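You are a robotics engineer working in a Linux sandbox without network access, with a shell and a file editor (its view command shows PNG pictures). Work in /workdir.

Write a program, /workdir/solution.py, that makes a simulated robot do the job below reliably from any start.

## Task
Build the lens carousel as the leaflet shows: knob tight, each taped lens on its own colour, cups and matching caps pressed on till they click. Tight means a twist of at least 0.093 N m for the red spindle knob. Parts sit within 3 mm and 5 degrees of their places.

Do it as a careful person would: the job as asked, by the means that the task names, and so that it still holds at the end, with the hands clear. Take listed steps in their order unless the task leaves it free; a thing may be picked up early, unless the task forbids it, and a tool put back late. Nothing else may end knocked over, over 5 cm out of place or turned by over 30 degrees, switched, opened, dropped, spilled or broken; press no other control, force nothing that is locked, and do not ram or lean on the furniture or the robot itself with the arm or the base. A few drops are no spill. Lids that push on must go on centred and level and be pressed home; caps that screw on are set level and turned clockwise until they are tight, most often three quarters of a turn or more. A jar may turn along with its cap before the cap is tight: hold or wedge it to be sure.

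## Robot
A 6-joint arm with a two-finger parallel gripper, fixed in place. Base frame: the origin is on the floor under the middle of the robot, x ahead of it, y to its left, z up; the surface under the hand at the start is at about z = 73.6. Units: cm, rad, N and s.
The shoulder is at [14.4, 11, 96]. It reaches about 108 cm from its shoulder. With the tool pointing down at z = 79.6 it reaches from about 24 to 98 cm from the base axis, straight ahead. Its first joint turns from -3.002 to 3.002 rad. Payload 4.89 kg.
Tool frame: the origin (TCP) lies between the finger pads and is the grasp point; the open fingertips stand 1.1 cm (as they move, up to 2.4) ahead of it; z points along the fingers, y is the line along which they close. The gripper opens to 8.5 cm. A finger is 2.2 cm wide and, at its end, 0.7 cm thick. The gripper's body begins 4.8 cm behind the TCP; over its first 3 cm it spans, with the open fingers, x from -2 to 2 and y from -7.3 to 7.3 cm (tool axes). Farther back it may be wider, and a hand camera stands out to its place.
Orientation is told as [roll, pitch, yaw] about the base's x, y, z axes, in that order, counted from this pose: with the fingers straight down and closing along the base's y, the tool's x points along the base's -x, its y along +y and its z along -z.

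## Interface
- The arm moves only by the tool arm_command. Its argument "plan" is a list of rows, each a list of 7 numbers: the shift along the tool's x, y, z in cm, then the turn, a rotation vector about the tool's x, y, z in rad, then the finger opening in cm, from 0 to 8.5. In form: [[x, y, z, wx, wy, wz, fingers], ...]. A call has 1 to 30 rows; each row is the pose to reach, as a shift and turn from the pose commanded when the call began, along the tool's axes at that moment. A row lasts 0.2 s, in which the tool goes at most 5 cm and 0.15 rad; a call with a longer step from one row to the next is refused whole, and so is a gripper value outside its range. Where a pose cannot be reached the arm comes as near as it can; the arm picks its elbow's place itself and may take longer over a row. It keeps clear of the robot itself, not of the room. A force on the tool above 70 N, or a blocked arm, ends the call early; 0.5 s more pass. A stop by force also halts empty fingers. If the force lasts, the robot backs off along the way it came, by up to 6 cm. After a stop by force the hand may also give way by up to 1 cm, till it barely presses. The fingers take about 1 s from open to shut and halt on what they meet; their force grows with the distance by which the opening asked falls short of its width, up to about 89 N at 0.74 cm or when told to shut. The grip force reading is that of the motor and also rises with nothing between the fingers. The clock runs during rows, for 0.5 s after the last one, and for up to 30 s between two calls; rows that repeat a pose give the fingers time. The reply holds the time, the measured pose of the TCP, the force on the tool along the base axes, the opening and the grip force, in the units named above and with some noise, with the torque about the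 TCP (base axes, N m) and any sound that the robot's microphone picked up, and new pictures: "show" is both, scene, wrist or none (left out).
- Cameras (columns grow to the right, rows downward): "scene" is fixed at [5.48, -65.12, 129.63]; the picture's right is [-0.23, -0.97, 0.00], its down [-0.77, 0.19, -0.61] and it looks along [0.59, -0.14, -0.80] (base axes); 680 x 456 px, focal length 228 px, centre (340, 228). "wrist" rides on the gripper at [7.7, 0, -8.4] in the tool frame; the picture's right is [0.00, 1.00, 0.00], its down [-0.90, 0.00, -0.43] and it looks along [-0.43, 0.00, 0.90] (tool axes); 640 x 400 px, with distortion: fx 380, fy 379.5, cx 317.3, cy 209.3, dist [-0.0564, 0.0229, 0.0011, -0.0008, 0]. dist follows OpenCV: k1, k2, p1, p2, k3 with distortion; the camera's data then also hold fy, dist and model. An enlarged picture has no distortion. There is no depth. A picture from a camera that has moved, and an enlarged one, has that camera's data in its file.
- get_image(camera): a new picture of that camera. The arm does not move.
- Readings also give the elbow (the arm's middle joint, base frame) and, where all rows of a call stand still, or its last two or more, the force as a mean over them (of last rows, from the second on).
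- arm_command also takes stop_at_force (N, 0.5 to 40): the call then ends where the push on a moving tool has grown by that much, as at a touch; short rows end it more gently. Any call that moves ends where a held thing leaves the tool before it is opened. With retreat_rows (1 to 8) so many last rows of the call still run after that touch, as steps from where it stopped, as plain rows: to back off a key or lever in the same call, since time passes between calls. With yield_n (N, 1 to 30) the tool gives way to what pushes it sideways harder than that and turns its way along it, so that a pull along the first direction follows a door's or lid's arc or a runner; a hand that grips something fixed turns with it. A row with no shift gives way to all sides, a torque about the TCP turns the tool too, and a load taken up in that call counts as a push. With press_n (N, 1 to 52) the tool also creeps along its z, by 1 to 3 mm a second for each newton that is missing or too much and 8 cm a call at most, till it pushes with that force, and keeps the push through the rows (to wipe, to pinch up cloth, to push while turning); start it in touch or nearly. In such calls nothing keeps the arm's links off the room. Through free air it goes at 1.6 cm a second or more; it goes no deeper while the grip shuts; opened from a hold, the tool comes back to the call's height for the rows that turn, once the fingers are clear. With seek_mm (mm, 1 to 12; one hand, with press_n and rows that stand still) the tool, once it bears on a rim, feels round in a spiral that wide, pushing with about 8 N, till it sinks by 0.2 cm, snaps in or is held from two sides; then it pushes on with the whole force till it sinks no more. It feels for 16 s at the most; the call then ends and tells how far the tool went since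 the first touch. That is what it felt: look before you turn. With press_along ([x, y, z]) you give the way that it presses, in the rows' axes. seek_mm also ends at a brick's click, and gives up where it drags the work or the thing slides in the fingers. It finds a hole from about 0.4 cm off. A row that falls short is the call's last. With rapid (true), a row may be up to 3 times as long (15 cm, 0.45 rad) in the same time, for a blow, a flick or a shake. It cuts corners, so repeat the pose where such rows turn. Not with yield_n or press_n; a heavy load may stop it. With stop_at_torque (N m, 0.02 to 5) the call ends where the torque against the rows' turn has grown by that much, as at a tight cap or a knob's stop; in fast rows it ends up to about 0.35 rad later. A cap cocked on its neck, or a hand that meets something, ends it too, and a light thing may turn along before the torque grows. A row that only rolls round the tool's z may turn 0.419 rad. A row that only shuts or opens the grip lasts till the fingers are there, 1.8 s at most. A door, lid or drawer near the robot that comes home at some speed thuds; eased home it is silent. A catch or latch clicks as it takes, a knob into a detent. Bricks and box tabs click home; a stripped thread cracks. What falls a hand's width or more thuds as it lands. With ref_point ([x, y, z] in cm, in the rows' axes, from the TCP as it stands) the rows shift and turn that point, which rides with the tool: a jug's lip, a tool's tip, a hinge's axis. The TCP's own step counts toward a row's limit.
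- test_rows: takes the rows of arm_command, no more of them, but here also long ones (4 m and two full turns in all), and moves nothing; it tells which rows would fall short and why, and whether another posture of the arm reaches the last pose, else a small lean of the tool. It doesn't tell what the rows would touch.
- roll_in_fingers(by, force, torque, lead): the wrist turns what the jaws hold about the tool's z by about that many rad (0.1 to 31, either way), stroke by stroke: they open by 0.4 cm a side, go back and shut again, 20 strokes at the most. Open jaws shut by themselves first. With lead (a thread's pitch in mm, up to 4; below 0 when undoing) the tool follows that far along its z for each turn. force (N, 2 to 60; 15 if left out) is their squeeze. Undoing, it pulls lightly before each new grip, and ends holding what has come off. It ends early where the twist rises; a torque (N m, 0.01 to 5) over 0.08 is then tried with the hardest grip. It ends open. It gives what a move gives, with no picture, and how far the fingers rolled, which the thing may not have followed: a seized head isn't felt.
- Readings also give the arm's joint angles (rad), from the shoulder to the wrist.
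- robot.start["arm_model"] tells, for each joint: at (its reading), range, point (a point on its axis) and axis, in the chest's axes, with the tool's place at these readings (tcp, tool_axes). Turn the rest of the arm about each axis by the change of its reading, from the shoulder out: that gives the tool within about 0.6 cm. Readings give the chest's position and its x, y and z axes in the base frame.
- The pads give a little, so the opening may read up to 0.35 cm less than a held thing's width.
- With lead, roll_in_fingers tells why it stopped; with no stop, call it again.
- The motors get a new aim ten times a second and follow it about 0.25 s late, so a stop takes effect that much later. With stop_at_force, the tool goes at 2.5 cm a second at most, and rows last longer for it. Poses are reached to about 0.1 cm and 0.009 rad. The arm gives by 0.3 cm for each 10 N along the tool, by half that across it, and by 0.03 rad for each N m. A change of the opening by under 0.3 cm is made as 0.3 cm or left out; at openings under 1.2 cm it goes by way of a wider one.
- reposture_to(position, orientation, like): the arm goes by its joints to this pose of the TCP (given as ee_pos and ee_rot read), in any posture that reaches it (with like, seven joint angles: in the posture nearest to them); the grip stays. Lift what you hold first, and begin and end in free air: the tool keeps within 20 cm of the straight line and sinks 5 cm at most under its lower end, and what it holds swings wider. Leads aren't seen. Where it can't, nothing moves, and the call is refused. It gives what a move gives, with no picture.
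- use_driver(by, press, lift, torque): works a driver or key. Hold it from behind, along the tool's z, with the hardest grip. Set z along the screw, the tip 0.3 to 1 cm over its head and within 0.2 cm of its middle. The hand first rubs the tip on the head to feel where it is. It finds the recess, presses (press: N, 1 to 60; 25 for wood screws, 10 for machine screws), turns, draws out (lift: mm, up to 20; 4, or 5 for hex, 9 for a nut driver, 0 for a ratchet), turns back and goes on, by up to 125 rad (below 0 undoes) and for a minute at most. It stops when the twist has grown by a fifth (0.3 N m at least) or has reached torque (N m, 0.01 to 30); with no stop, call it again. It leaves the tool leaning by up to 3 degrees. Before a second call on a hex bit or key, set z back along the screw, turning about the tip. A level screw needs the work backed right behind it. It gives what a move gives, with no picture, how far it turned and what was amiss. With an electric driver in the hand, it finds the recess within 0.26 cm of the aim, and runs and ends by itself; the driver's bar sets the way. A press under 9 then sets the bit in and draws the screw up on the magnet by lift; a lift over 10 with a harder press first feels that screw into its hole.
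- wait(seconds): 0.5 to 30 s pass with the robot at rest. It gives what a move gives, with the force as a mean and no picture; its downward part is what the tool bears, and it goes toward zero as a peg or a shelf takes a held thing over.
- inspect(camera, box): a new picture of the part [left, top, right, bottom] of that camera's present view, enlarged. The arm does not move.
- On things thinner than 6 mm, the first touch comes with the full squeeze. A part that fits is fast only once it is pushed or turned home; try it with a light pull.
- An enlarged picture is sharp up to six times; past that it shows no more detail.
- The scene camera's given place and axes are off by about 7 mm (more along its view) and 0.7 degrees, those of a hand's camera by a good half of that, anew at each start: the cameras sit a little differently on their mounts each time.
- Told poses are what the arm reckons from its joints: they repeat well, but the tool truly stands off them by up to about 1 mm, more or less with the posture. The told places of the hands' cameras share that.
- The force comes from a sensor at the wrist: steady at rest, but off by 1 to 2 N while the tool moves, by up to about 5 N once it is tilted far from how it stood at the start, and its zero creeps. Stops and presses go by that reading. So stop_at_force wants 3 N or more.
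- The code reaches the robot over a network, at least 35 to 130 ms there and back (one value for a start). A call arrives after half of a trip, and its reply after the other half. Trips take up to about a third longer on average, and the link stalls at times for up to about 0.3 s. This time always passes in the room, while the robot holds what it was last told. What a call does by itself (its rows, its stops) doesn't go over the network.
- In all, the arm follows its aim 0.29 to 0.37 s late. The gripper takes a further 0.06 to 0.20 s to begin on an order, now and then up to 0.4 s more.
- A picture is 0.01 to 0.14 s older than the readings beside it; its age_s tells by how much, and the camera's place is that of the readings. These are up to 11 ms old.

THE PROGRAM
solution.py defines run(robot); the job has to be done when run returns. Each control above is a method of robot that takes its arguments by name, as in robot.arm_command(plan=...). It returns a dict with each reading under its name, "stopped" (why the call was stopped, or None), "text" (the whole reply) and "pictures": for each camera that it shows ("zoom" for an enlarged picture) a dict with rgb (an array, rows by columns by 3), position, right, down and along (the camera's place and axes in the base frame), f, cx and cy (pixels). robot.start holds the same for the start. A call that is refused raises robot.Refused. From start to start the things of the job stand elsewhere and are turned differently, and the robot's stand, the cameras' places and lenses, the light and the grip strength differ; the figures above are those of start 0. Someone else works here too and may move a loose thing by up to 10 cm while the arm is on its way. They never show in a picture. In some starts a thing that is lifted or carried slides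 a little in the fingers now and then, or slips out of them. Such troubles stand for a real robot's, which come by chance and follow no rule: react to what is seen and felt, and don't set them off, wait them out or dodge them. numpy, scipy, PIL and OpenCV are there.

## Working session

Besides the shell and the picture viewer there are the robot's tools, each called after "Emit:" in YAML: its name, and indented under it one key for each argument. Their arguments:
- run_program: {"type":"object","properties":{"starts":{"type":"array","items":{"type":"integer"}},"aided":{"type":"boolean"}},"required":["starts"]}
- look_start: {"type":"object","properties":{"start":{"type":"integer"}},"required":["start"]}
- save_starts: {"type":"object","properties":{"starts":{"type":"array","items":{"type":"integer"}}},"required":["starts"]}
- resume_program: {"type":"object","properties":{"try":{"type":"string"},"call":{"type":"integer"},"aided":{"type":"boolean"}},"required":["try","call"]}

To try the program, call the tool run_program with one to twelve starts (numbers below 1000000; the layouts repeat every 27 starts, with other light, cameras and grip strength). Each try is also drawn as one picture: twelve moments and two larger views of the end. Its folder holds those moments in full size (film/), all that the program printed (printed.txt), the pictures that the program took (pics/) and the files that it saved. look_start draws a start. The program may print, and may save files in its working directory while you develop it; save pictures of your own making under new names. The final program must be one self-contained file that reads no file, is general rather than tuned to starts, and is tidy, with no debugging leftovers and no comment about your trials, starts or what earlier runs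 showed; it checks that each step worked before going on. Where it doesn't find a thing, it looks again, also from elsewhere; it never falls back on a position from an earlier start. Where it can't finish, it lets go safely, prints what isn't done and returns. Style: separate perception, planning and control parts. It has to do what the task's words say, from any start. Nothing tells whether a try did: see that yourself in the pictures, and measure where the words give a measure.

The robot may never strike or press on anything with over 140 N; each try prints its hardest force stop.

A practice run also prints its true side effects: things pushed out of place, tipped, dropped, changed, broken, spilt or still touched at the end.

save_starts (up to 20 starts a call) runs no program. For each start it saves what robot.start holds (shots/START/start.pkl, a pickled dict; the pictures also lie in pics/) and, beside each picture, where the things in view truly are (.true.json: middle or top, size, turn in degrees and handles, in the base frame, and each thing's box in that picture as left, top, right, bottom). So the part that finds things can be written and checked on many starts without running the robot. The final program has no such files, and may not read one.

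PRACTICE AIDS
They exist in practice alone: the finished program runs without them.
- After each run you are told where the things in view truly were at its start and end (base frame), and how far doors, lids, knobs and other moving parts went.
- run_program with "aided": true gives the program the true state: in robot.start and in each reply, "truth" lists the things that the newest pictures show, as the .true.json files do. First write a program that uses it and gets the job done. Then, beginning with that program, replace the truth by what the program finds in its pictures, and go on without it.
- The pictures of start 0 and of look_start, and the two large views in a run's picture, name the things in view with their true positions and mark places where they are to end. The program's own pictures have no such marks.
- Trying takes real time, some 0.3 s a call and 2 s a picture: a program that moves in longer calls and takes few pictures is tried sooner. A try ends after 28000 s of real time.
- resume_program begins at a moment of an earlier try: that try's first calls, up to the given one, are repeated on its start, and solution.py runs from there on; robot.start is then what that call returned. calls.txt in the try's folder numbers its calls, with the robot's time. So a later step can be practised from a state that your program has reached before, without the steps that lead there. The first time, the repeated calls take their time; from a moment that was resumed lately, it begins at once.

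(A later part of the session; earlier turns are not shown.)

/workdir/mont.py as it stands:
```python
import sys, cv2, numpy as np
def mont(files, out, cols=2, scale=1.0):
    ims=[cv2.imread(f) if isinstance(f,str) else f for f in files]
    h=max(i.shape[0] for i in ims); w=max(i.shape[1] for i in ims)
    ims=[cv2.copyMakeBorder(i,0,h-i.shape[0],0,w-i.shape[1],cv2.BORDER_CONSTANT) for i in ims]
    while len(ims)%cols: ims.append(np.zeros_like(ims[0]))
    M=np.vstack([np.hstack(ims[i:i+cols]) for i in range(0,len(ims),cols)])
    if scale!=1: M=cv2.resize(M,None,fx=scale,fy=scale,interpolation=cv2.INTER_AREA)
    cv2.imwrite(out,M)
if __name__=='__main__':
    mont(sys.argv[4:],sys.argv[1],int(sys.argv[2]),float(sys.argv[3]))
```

View /workdir/tmp/a.png

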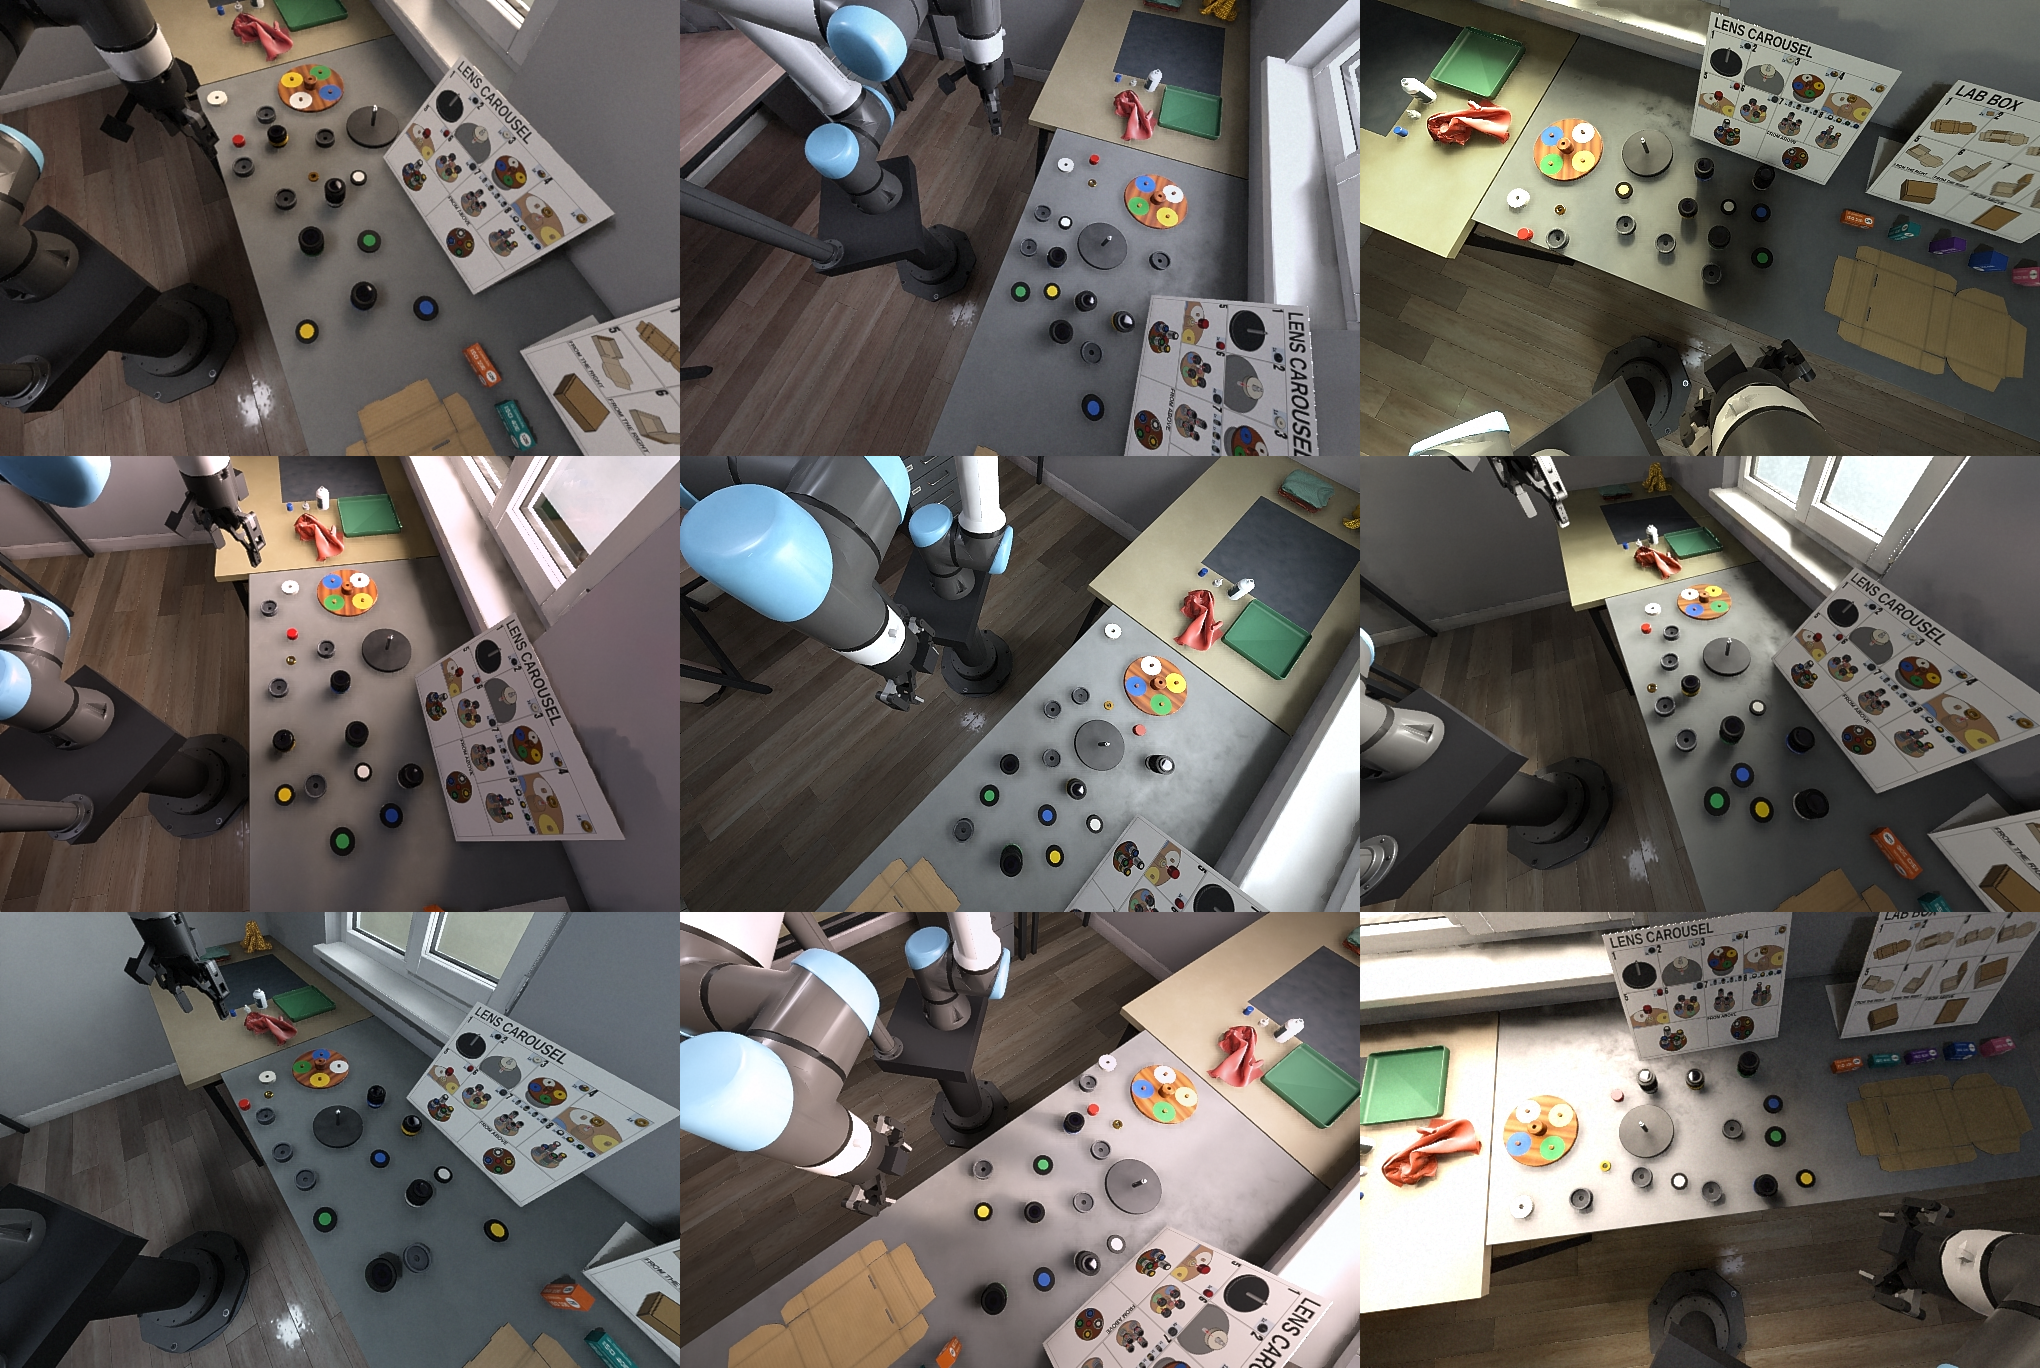

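View /workdir/tmp/b.png

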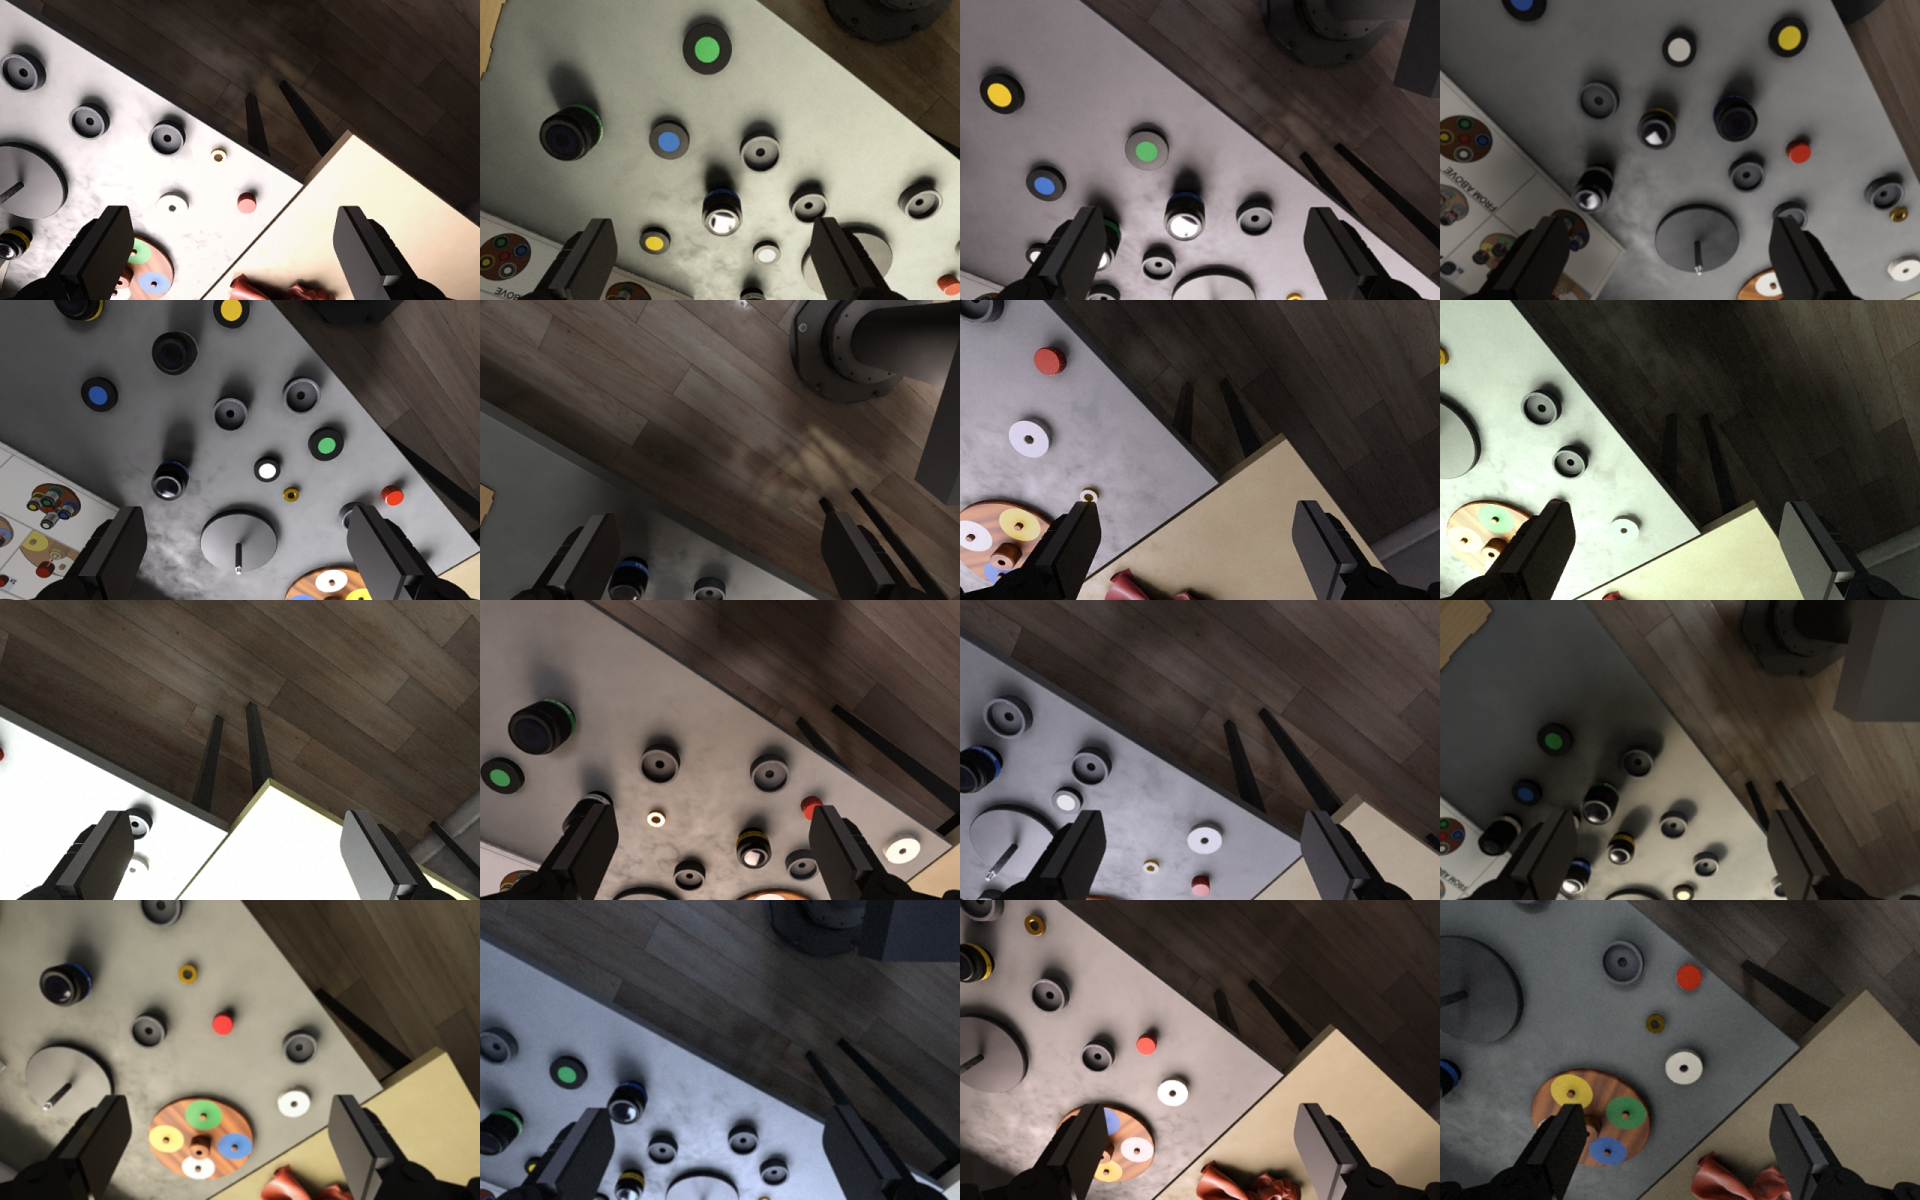

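```bash
cd /workdir; cat > base.py <<'E'
import numpy as np, math
from scipy.spatial.transform import Rotation as Rot
R0=np.diag([-1.,1.,-1.])
def Rz(a): return Rot.from_rotvec([0,0,a]).as_matrix()
def Ry(a): return Rot.from_rotvec([0,a,0]).as_matrix()
def Rx(a): return Rot.from_rotvec([a,0,0]).as_matrix()
def tool(yaw,lean=0.): return Rz(yaw)@Ry(-lean)@R0
def pose(r): return np.array(r['ee_pos'],float), Rot.from_euler('xyz',r['ee_rot']).as_matrix()@R0
def tip(w):
    f=lambda w: 5.715*math.sqrt(1-((w/2-0.5)/5.715)**2)
    return 1.1+f(w)-f(8.5)
def brief(r):
    return ' '.join(f'{k}={r.get(k)}' for k in ['clock','ee_pos','ee_rot','contact_force','moment','gripper_width','finger_force','stopped'])+' | '+' / '.join(l for l in r['text'].split('\n') if not l.startswith(('clock','ee_','contact_force','moment','gripper_w','finger_f','joint an','elbow','chest')))
class Arm:
    def __init__(s,robot,grip=8.5):
        s.r=robot; s.last=robot.start; s.p,s.R=pose(robot.start); s.g=grip
    def sync(s): s.p,s.R=pose(s.last)
    def call(s,rows,**k):
        s.last=s.r.arm_command(plan=[[float(x) for x in r] for r in rows],**k); return s.last
    def go(s,p,R=None,g=None,step=4.0,turn=0.14,hold=0,**k):
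        R=s.R if R is None else R
        if g is not None: s.g=g
        p=np.array(p,float)
        while True:
            d=s.R.T@(p-s.p); w=Rot.from_matrix(s.R.T@R).as_rotvec()
            n=max(1,int(math.ceil(max(np.linalg.norm(d)/step,np.linalg.norm(w)/turn))))
            m=min(n,30-hold)
            rows=[[*(d*i/n),*(w*i/n),s.g] for i in range(1,m+1)]
            if m==n: rows+=[rows[-1]]*hold
            r=s.call(rows,**k)
            s.p=s.p+s.R@d*m/n; s.R=s.R@Rot.from_rotvec(w*m/n).as_matrix()
            if r['stopped']: s.sync(); return r
            if m==n: return r
    def grip(s,g,hold=1,**k):
        s.g=g; return s.call([[0,0,0,0,0,0,g]]*hold,**k)
E
cat > solution.py <<'E'
import sys,os
print(os.getcwd(), os.listdir('.'))
sys.path.insert(0,'/workdir')
from base import *
def run(robot):
    a=Arm(robot)
    T={t['name']:t for t in robot.start['truth']}
    z0=T['iron carousel foot']['foot_top_z'][0]
    for n in ['nylon glide ring','pegged wooden platter','red spindle knob','brass collar','iron carousel foot','grey lens cup','green-taped lens','white-taped lens','green-dotted cap','yellow-taped lens','blue-taped lens']:
        c=np.array(T[n]['centre']); yaw=math.atan2(c[1],c[0]-6)
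        R=tool(yaw)
        p=np.array([c[0],c[1],z0+14])
        r=a.go(p,R,hold=2,show='wrist')
        print(n,np.round(a.p,2),brief(r))
        pic=r['pictures']['wrist']
        d=c-pic['position']; u=pic['cx']+pic['f']*(d@pic['right'])/(d@pic['along']); v=pic['cy']+pic['f']*(d@pic['down'])/(d@pic['along'])
        h=pic['f']*max(T[n]['size'])*0.7/(d@pic['along'])
        r=robot.inspect(camera='wrist',box=[max(0,u-h),max(0,v-h),min(640,u+h),min(400,v+h)])
        print(r.keys(), r['text'], [t['name'] for t in r.get('truth',[])])
E
```

```text
(no output)
```

Emit:
run_program:
  starts: [0]
  aided: true

```text
start 0: the program ran to its end; ended at 28 s after 22 calls; force stops 0; side effects: none; picture: runs/003_start0/film.png
truly, at the start (base frame, cm): iron carousel foot middle [41.5, -53.7, 77.8], turned -132.0 degrees; nylon glide ring middle [68.1, -30.3, 74.2], turned -127.0 degrees; pegged wooden platter middle [70.8, -53.5, 75.5], turned 128.0 degrees; brass collar middle [39.9, -38.6, 74.0], turned 173.0 degrees; blue-taped lens middle [32.2, -85.1, 76.5], turned 33.0 degrees; green-taped lens middle [25.8, -61.5, 76.9], turned -153.0 degrees; yellow-taped lens middle [52.8, -65.4, 75.9], turned -29.0 degrees; white-taped lens middle [21.3, -72.5, 77.2], turned 143.0 degrees; red spindle knob middle [48.8, -42.5, 74.6], turned 33.0 degrees; grey lens cup middle [59.3, -34.4, 74.6], turned 156.0 degrees; blue-dotted cap middle [22.9, -86.9, 74.2], turned 175.0 degrees; grey lens cup middle [32.0, -41.0, 74.6], turned 149.0 degrees; green-dotted cap middle [6.8, -60.8, 74.2], turned 35.0 degrees; grey lens cup middle [22.2, -51.0, 74.6], turned 72.0 degrees; yellow-dotted cap middle [6.9, -75.8, 74.2], turned -125.0 degrees; grey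 lens cup middle [14.3, -66.4, 74.6], turned -48.0 degrees
truly, at the end (base frame, cm): nylon glide ring middle [68.1, -30.3, 74.2], turned -127.0 degrees; pegged wooden platter middle [70.8, -53.5, 75.5], turned 128.0 degrees; blue-taped lens middle [32.2, -85.1, 76.5], turned 33.0 degrees; green-taped lens middle [25.8, -61.5, 76.9], turned -153.0 degrees; yellow-taped lens middle [52.8, -65.4, 75.9], turned -29.0 degrees; white-taped lens middle [21.3, -72.5, 77.2], turned 143.0 degrees; grey lens cup middle [59.3, -34.4, 74.6], turned 156.0 degrees; blue-dotted cap middle [22.9, -86.9, 74.2], turned 175.0 degrees; green-dotted cap middle [6.8, -60.8, 74.2], turned 35.0 degrees; grey lens cup middle [22.2, -51.0, 74.6], turned 72.0 degrees; yellow-dotted cap middle [6.9, -75.8, 74.2], turned -125.0 degrees; grey lens cup middle [14.3, -66.4, 74.6], turned -48.0 degrees; white-dotted cap middle [27.7, -78.2, 74.2], turned 17.0 degrees; leaflet middle [45.8, -95.7, 86.8], turned -144.0 degrees; orange film carton middle [6.0, -101.9, 75.0], turned -137.0 degrees; lab box inner wall middle [-5.9, -87.7, 73.7], turned to 0.0 degrees (shut 90.0, open 0.0)
truly, parts that move: lab box inner wall turns from 90 (shut) to 0 (open) degrees: 0 at the start, 0 to 0 on the way, 0 at the end
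lens', 'yellow-taped lens', 'white-taped lens', 'red spindle knob', 'grey lens cup', 'blue-dotted cap', 'grey lens cup', 'green-dotted cap', 'grey lens cup', 'yellow-dotted cap', 'grey lens cup']
green-dotted cap [  6.8 -60.8  87.6] clock=20.9 ee_pos=[6.79, -60.85, 87.66] ee_rot=[0.002, 0.002, -1.559] contact_force=[0.4, -0.4, -0.6] moment=[0.07, 0.05, -0.01] gripper_width=8.51 finger_force=0.0 stopped=None | mean force: [-0.16, 0.21, -0.16] / joints allow a turn about the tool's z of: [3.142, -2.793]
dict_keys(['stopped', 'text', '2.98 times; it has an f, cx and cy of its own', 'truth', 'pictures']) 2.98 times; it has an f, cx and cy of its own ['iron carousel foot', 'nylon glide ring', 'pegged wooden platter', 'brass collar', 'blue-taped lens', 'green-taped lens', 'yellow-taped lens', 'white-taped lens', 'red spindle knob', 'grey lens cup', 'blue-dotted cap', 'grey lens cup', 'green-dotted cap', 'grey lens cup', 'yellow-dotted cap', 'grey lens cup']
yellow-taped lens [ 52.8 -65.4  87.6] clock=24.6 ee_pos=[52.86, -65.36, 87.62] ee_rot=[0.004, 0.002, -0.95] contact_force=[-0.4, -0.2, 0.1] moment=[0.04, -0.06, -0.03] gripper_width=8.51 finger_force=0.1 stopped=None | mean force: [0.45, -0.22, 0.23] / joints allow a turn about the tool's z of: [3.142, -2.793]
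dict_keys(['stopped', 'text', '3.00 times; it has an f, cx and cy of its own', 'truth', 'pictures']) 3.00 times; it has an f, cx and cy of its own ['iron carousel foot', 'nylon glide ring', 'pegged wooden platter', 'brass collar', 'blue-taped lens', 'green-taped lens', 'yellow-taped lens', 'white-taped lens', 'red spindle knob', 'grey lens cup', 'blue-dotted cap', 'grey lens cup', 'green-dotted cap', 'grey lens cup', 'yellow-dotted cap', 'grey lens cup']
blue-taped lens [ 32.2 -85.1  87.6] clock=27.5 ee_pos=[32.17, -85.08, 87.61] ee_rot=[0.0, 0.0, -1.27] contact_force=[-0.1, 0.2, 0.5] moment=[-0.01, -0.01, 0.0] gripper_width=8.51 finger_force=0.1 stopped=None | mean force: [-0.38, -0.4, 0.27] / joints allow a turn about the tool's z of: [3.142, -2.793]
dict_keys(['stopped', 'text', '2.67 times; it has an f, cx and cy of its own', 'truth', 'pictures']) 2.67 times; it has an f, cx and cy of its own ['iron carousel foot', 'nylon glide ring', 'pegged wooden platter', 'brass collar', 'blue-taped lens', 'green-taped lens', 'yellow-taped lens', 'white-taped lens', 'red spindle knob', 'grey lens cup', 'blue-dotted cap', 'grey lens cup', 'green-dotted cap', 'grey lens cup', 'yellow-dotted cap', 'grey lens cup']
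```

```bash
cd /workdir; head -c 2500 runs/003_start0/printed.txt; ls runs/003_start0 runs/003_start0/pics; python3 mont.py tmp/a.png 3 1 runs/003_start0/pics/*zoom.png;  python3 mont.py tmp/b.png 3 1 runs/003_start0/pics/*wrist.png
```

```text
/workdir/runs/003_start0 ['.link', 'solution.py', 'printed.txt', 'pics']
nylon glide ring [ 68.1 -30.3  87.6] clock=2.5 ee_pos=[68.12, -30.31, 87.56] ee_rot=[0.0, 0.0, -0.448] contact_force=[0.0, 0.2, 0.3] moment=[-0.03, 0.01, -0.01] gripper_width=8.51 finger_force=0.0 stopped=None | mean force: [0.42, -0.13, -0.02] / joints allow a turn about the tool's z of: [3.142, -2.793]
dict_keys(['stopped', 'text', '3.03 times; it has an f, cx and cy of its own', 'truth', 'pictures']) 3.03 times; it has an f, cx and cy of its own ['iron carousel foot', 'nylon glide ring', 'pegged wooden platter', 'brass collar', 'blue-taped lens', 'green-taped lens', 'yellow-taped lens', 'white-taped lens', 'red spindle knob', 'grey lens cup', 'blue-dotted cap', 'grey lens cup', 'green-dotted cap', 'grey lens cup', 'yellow-dotted cap', 'grey lens cup']
pegged wooden platter [ 70.8 -53.5  87.6] clock=5.0 ee_pos=[70.79, -53.48, 87.63] ee_rot=[-0.003, -0.002, -0.684] contact_force=[0.7, 0.5, -0.1] moment=[-0.08, 0.1, -0.01] gripper_width=8.51 finger_force=0.1 stopped=None | mean force: [0.99, -0.19, 0.1] / joints allow a turn about the tool's z of: [3.142, -2.793]
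dict_keys(['stopped', 'text', '0.96 times; it has an f, cx and cy of its own', 'truth', 'pictures']) 0.96 times; it has an f, cx and cy of its own ['iron carousel foot', 'nylon glide ring', 'pegged wooden platter', 'brass collar', 'blue-taped lens', 'green-taped lens', 'yellow-taped lens', 'white-taped lens', 'red spindle knob', 'grey lens cup', 'blue-dotted cap', 'grey lens cup', 'green-dotted cap', 'grey lens cup', 'yellow-dotted cap', 'grey lens cup']
red spindle knob [ 48.8 -42.5  87.6] clock=7.7 ee_pos=[48.8, -42.55, 87.61] ee_rot=[-0.004, -0.004, -0.777] contact_force=[0.0, -0.3, 0.2] moment=[0.06, 0.0, 0.0] gripper_width=8.51 finger_force=0.1 stopped=None | mean force: [-0.51, 0.11, 0.01] / joints allow a turn about the tool's z of: [3.142, -2.793]
dict_keys(['stopped', 'text', '5.24 times; it has an f, cx and cy of its own', 'truth', 'pictures']) 5.24 times; it has an f, cx and cy of its own ['iron carousel foot', 'nylon glide ring', 'pegged wooden platter', 'brass collar', 'blue-taped lens', 'green-taped lens', 'yellow-taped lens', 'white-taped lens', 'red spindle knob', 'grey lens cup', 'blue-dotted cap', 'grey lens cup', 'green-dotted cap', 'grey lens cup', 'yellow-dotted cap', 'grey lens cup']
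brass collar [ 39.9 -38.6  87.6] clock=9.6 ee_pos=[39.91, -38.62, 87.6] ee_rot=[-0.005, 0.0, -0.848] contact_force=[0.5, -runs/003_start0:
calls.txt
film
film.png
pics
printed.txt
solution.py

runs/003_start0/pics:
000_scene.json
000_scene.png
000_wrist.json
000_wrist.png
001_wrist.json
001_wrist.png
002_zoom.json
002_zoom.png
003_wrist.json
003_wrist.png
005_zoom.json
005_zoom.png
006_wrist.json
006_wrist.png
007_zoom.json
007_zoom.png
008_wrist.json
008_wrist.png
009_zoom.json
009_zoom.png
010_wrist.json
010_wrist.png
012_zoom.json
012_zoom.png
013_wrist.json
013_wrist.png
014_zoom.json
014_zoom.png
015_wrist.json
015_wrist.png
016_zoom.json
016_zoom.png
018_wrist.json
018_wrist.png
019_zoom.json
019_zoom.png
020_wrist.json
020_wrist.png
021_zoom.json
021_zoom.png
022_wrist.json
022_wrist.png
024_zoom.json
024_zoom.png
025_wrist.json
025_wrist.png
026_zoom.json
026_zoom.png
```

View /workdir/tmp/a.png

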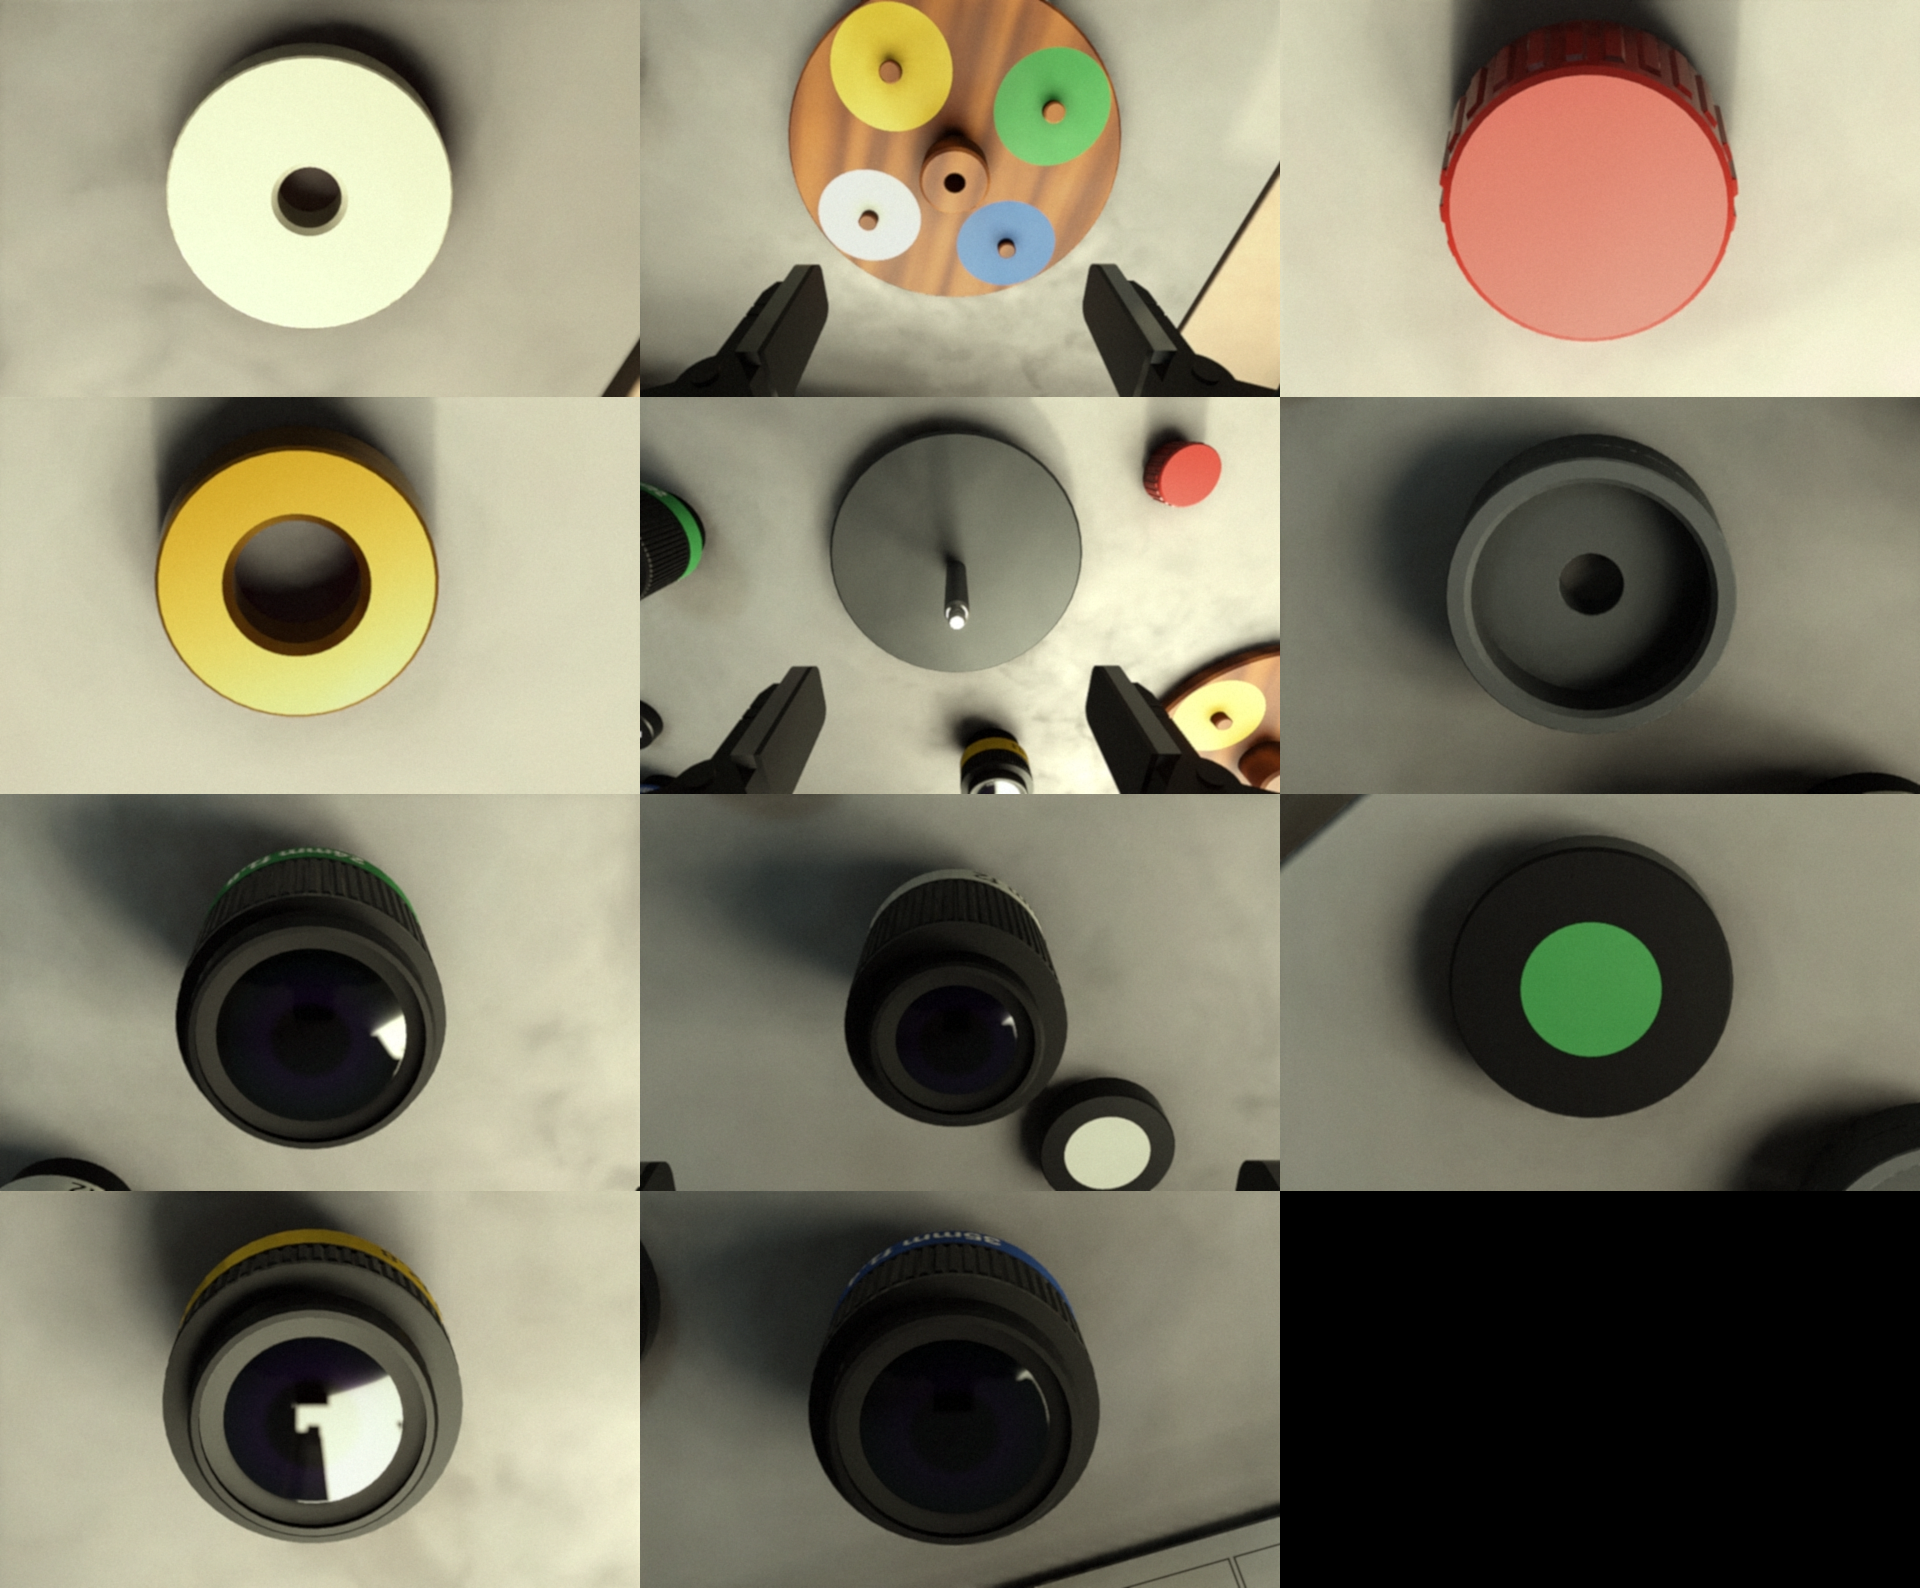

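View /workdir/tmp/b.png

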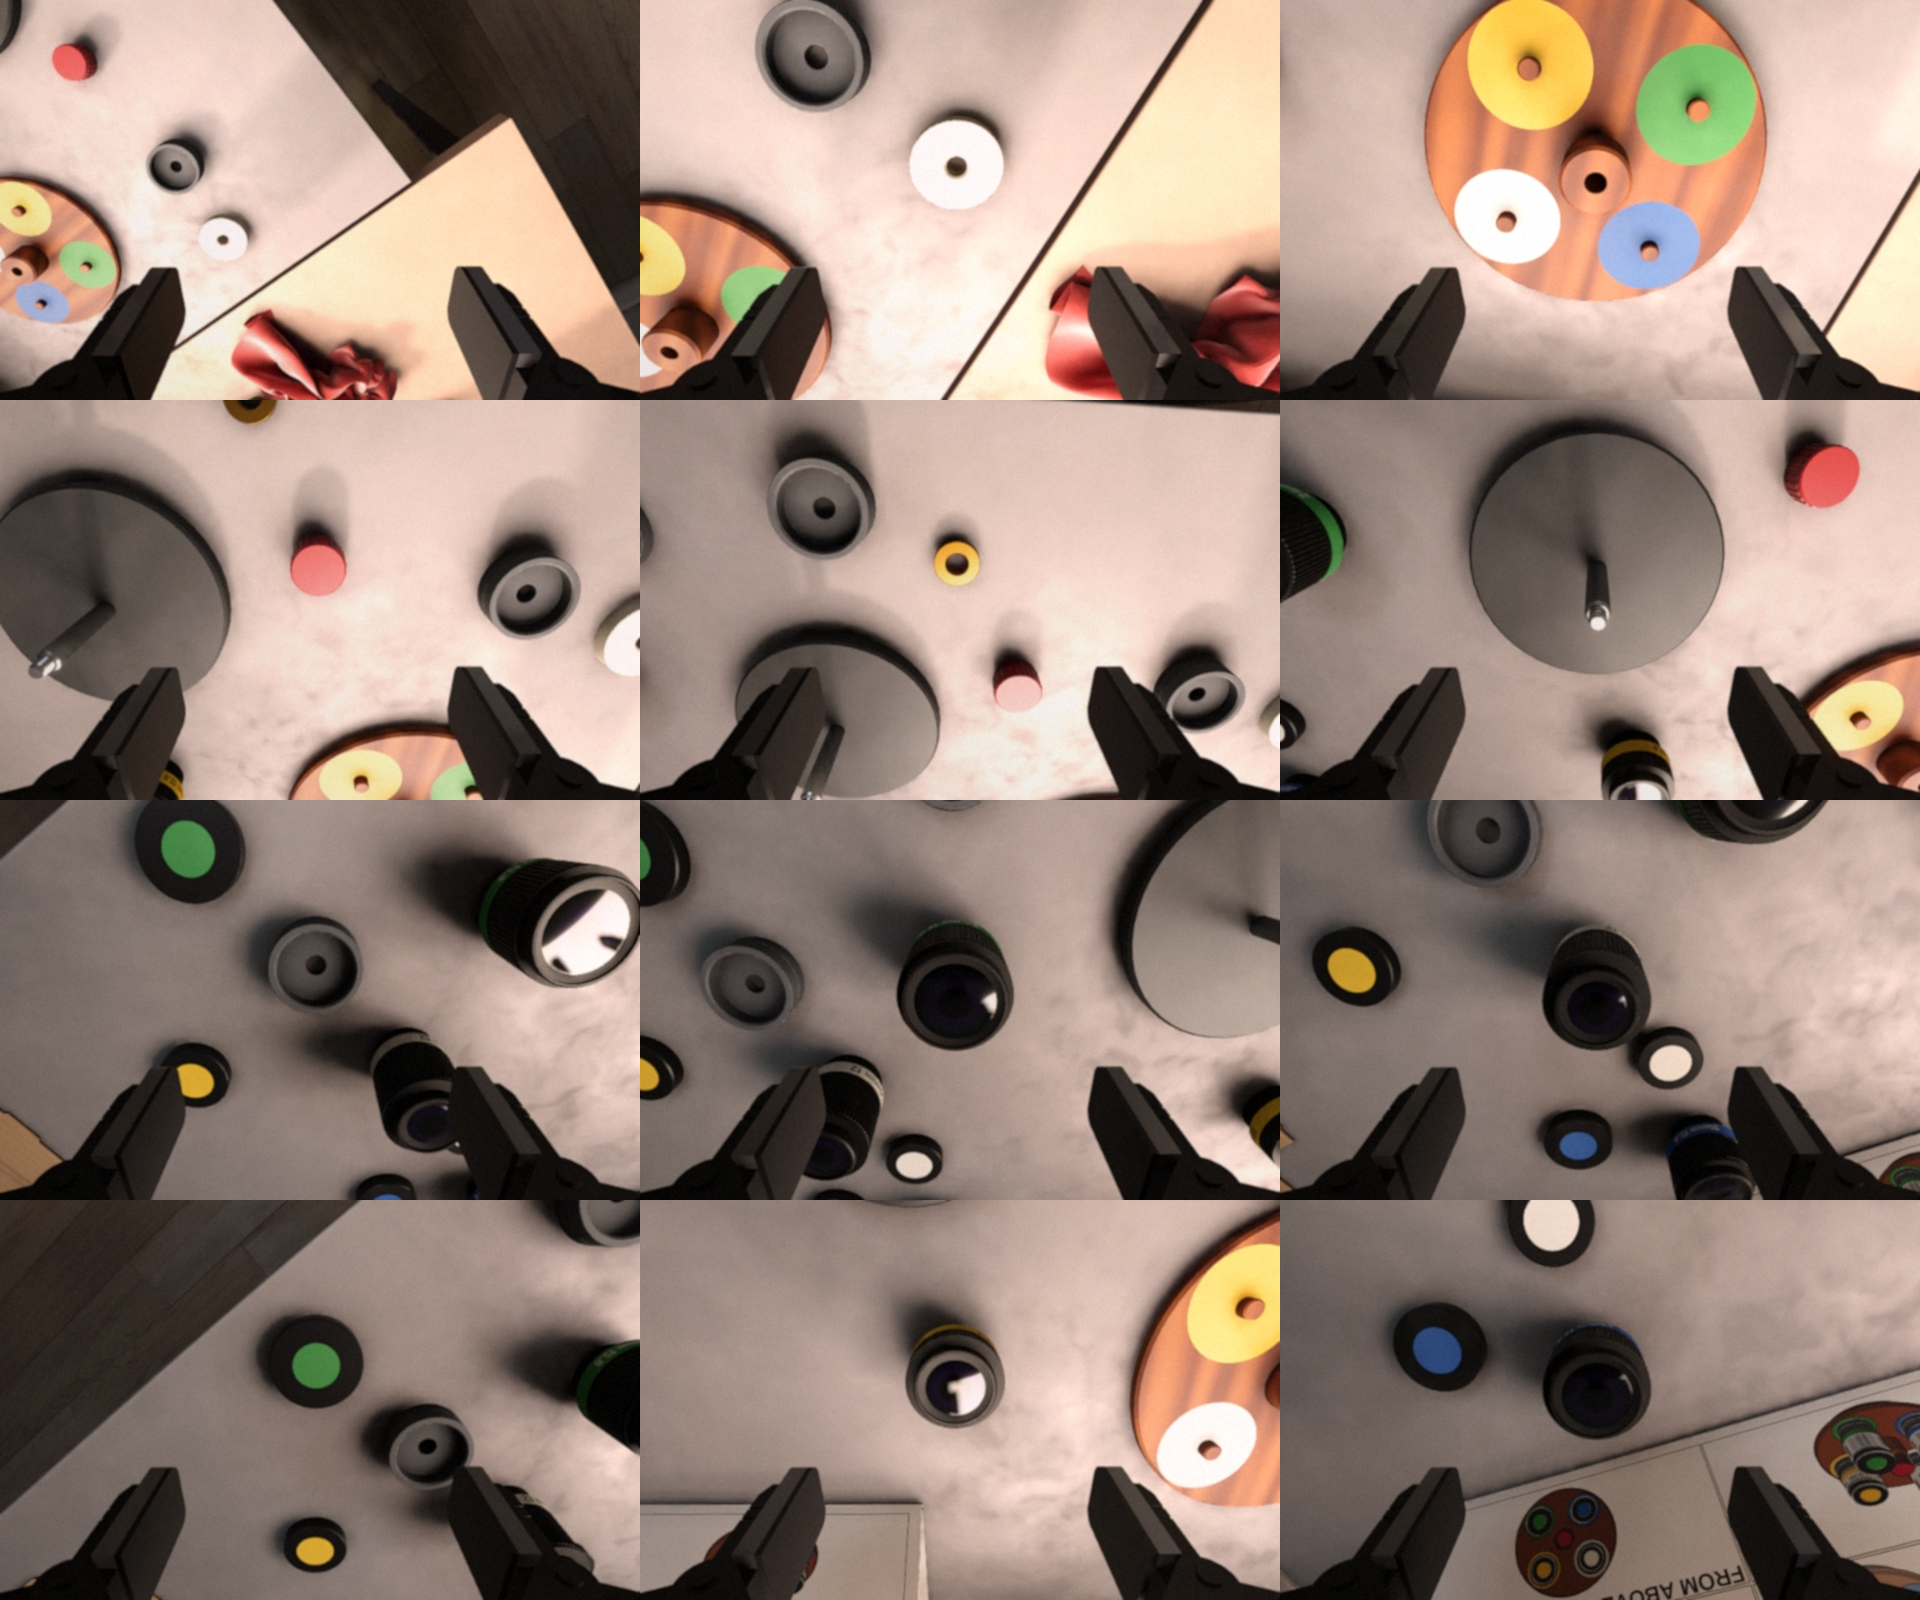

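```bash
cd /workdir; cat >> base.py <<'E'
def proj(pic,c):
    d=np.array(c)-pic['position']; z=d@pic['along']
    x,y=(d@pic['right'])/z,(d@pic['down'])/z
    if 'dist' in pic and pic['dist'] is not None:
        k=pic['dist']; r2=x*x+y*y; s=1+k[0]*r2+k[1]*r2*r2; x,y=x*s,y*s
    return pic['cx']+pic['f']*x, pic['cy']+pic['f']*y, z
def zoom(robot,pic,c,rad,cam='wrist'):
    u,v,z=proj(pic,c); h=pic['f']*rad/z; H,W=pic['rgb'].shape[:2]
    return robot.inspect(camera=cam,box=[max(0,u-h),max(0,v-h),min(W,u+h),min(H,v+h)])
E
cat > solution.py <<'E'
import sys,os
sys.path.insert(0,'/workdir')
from base import *
def run(robot):
    a=Arm(robot)
    T={t['name']:t for t in robot.start['truth']}
    z0=T['iron carousel foot']['foot_top_z'][0]
    # calibration views of the platter
    c=np.array(T['iron carousel foot']['centre']); c=np.array([58,-48,z0])
    az=math.atan2(c[1],c[0]-6)
    for yaw,lean,h in [(0,0,30),(0,0,18),(1.2,0,24),(2.4,0,24),(2.4,0.4,24),(0,-0.4,24),(-1.2,0,24),(-2.2,0,24),(0,0.4,24)]:
        R=tool(az+yaw,lean)
        r=a.go(c-R[:,2]*h,R,hold=2,show='wrist')
    for n in ['nylon glide ring','pegged wooden platter','red spindle knob','brass collar','iron carousel foot','grey lens cup','green-taped lens','white-taped lens','green-dotted cap','yellow-taped lens','blue-taped lens']:
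        c=np.array(T[n]['centre']); yaw=math.atan2(c[1],c[0]-6)
        R=tool(yaw,0.6)
        p=np.array([c[0]-20*math.cos(yaw),c[1]-20*math.sin(yaw),z0+13])
        r=a.go(p,R,hold=2,show='wrist')
        print(n,np.round(a.p,2),brief(r))
        pic=r['pictures']['wrist']
        zoom(robot,pic,c,max(T[n]['size'])*0.62)
        if 'foot' in n: zoom(robot,pic,c+[0,0,2],2.8)
        if 'platter' in n: zoom(robot,pic,c,4)
E
```

```text
(no output)
```

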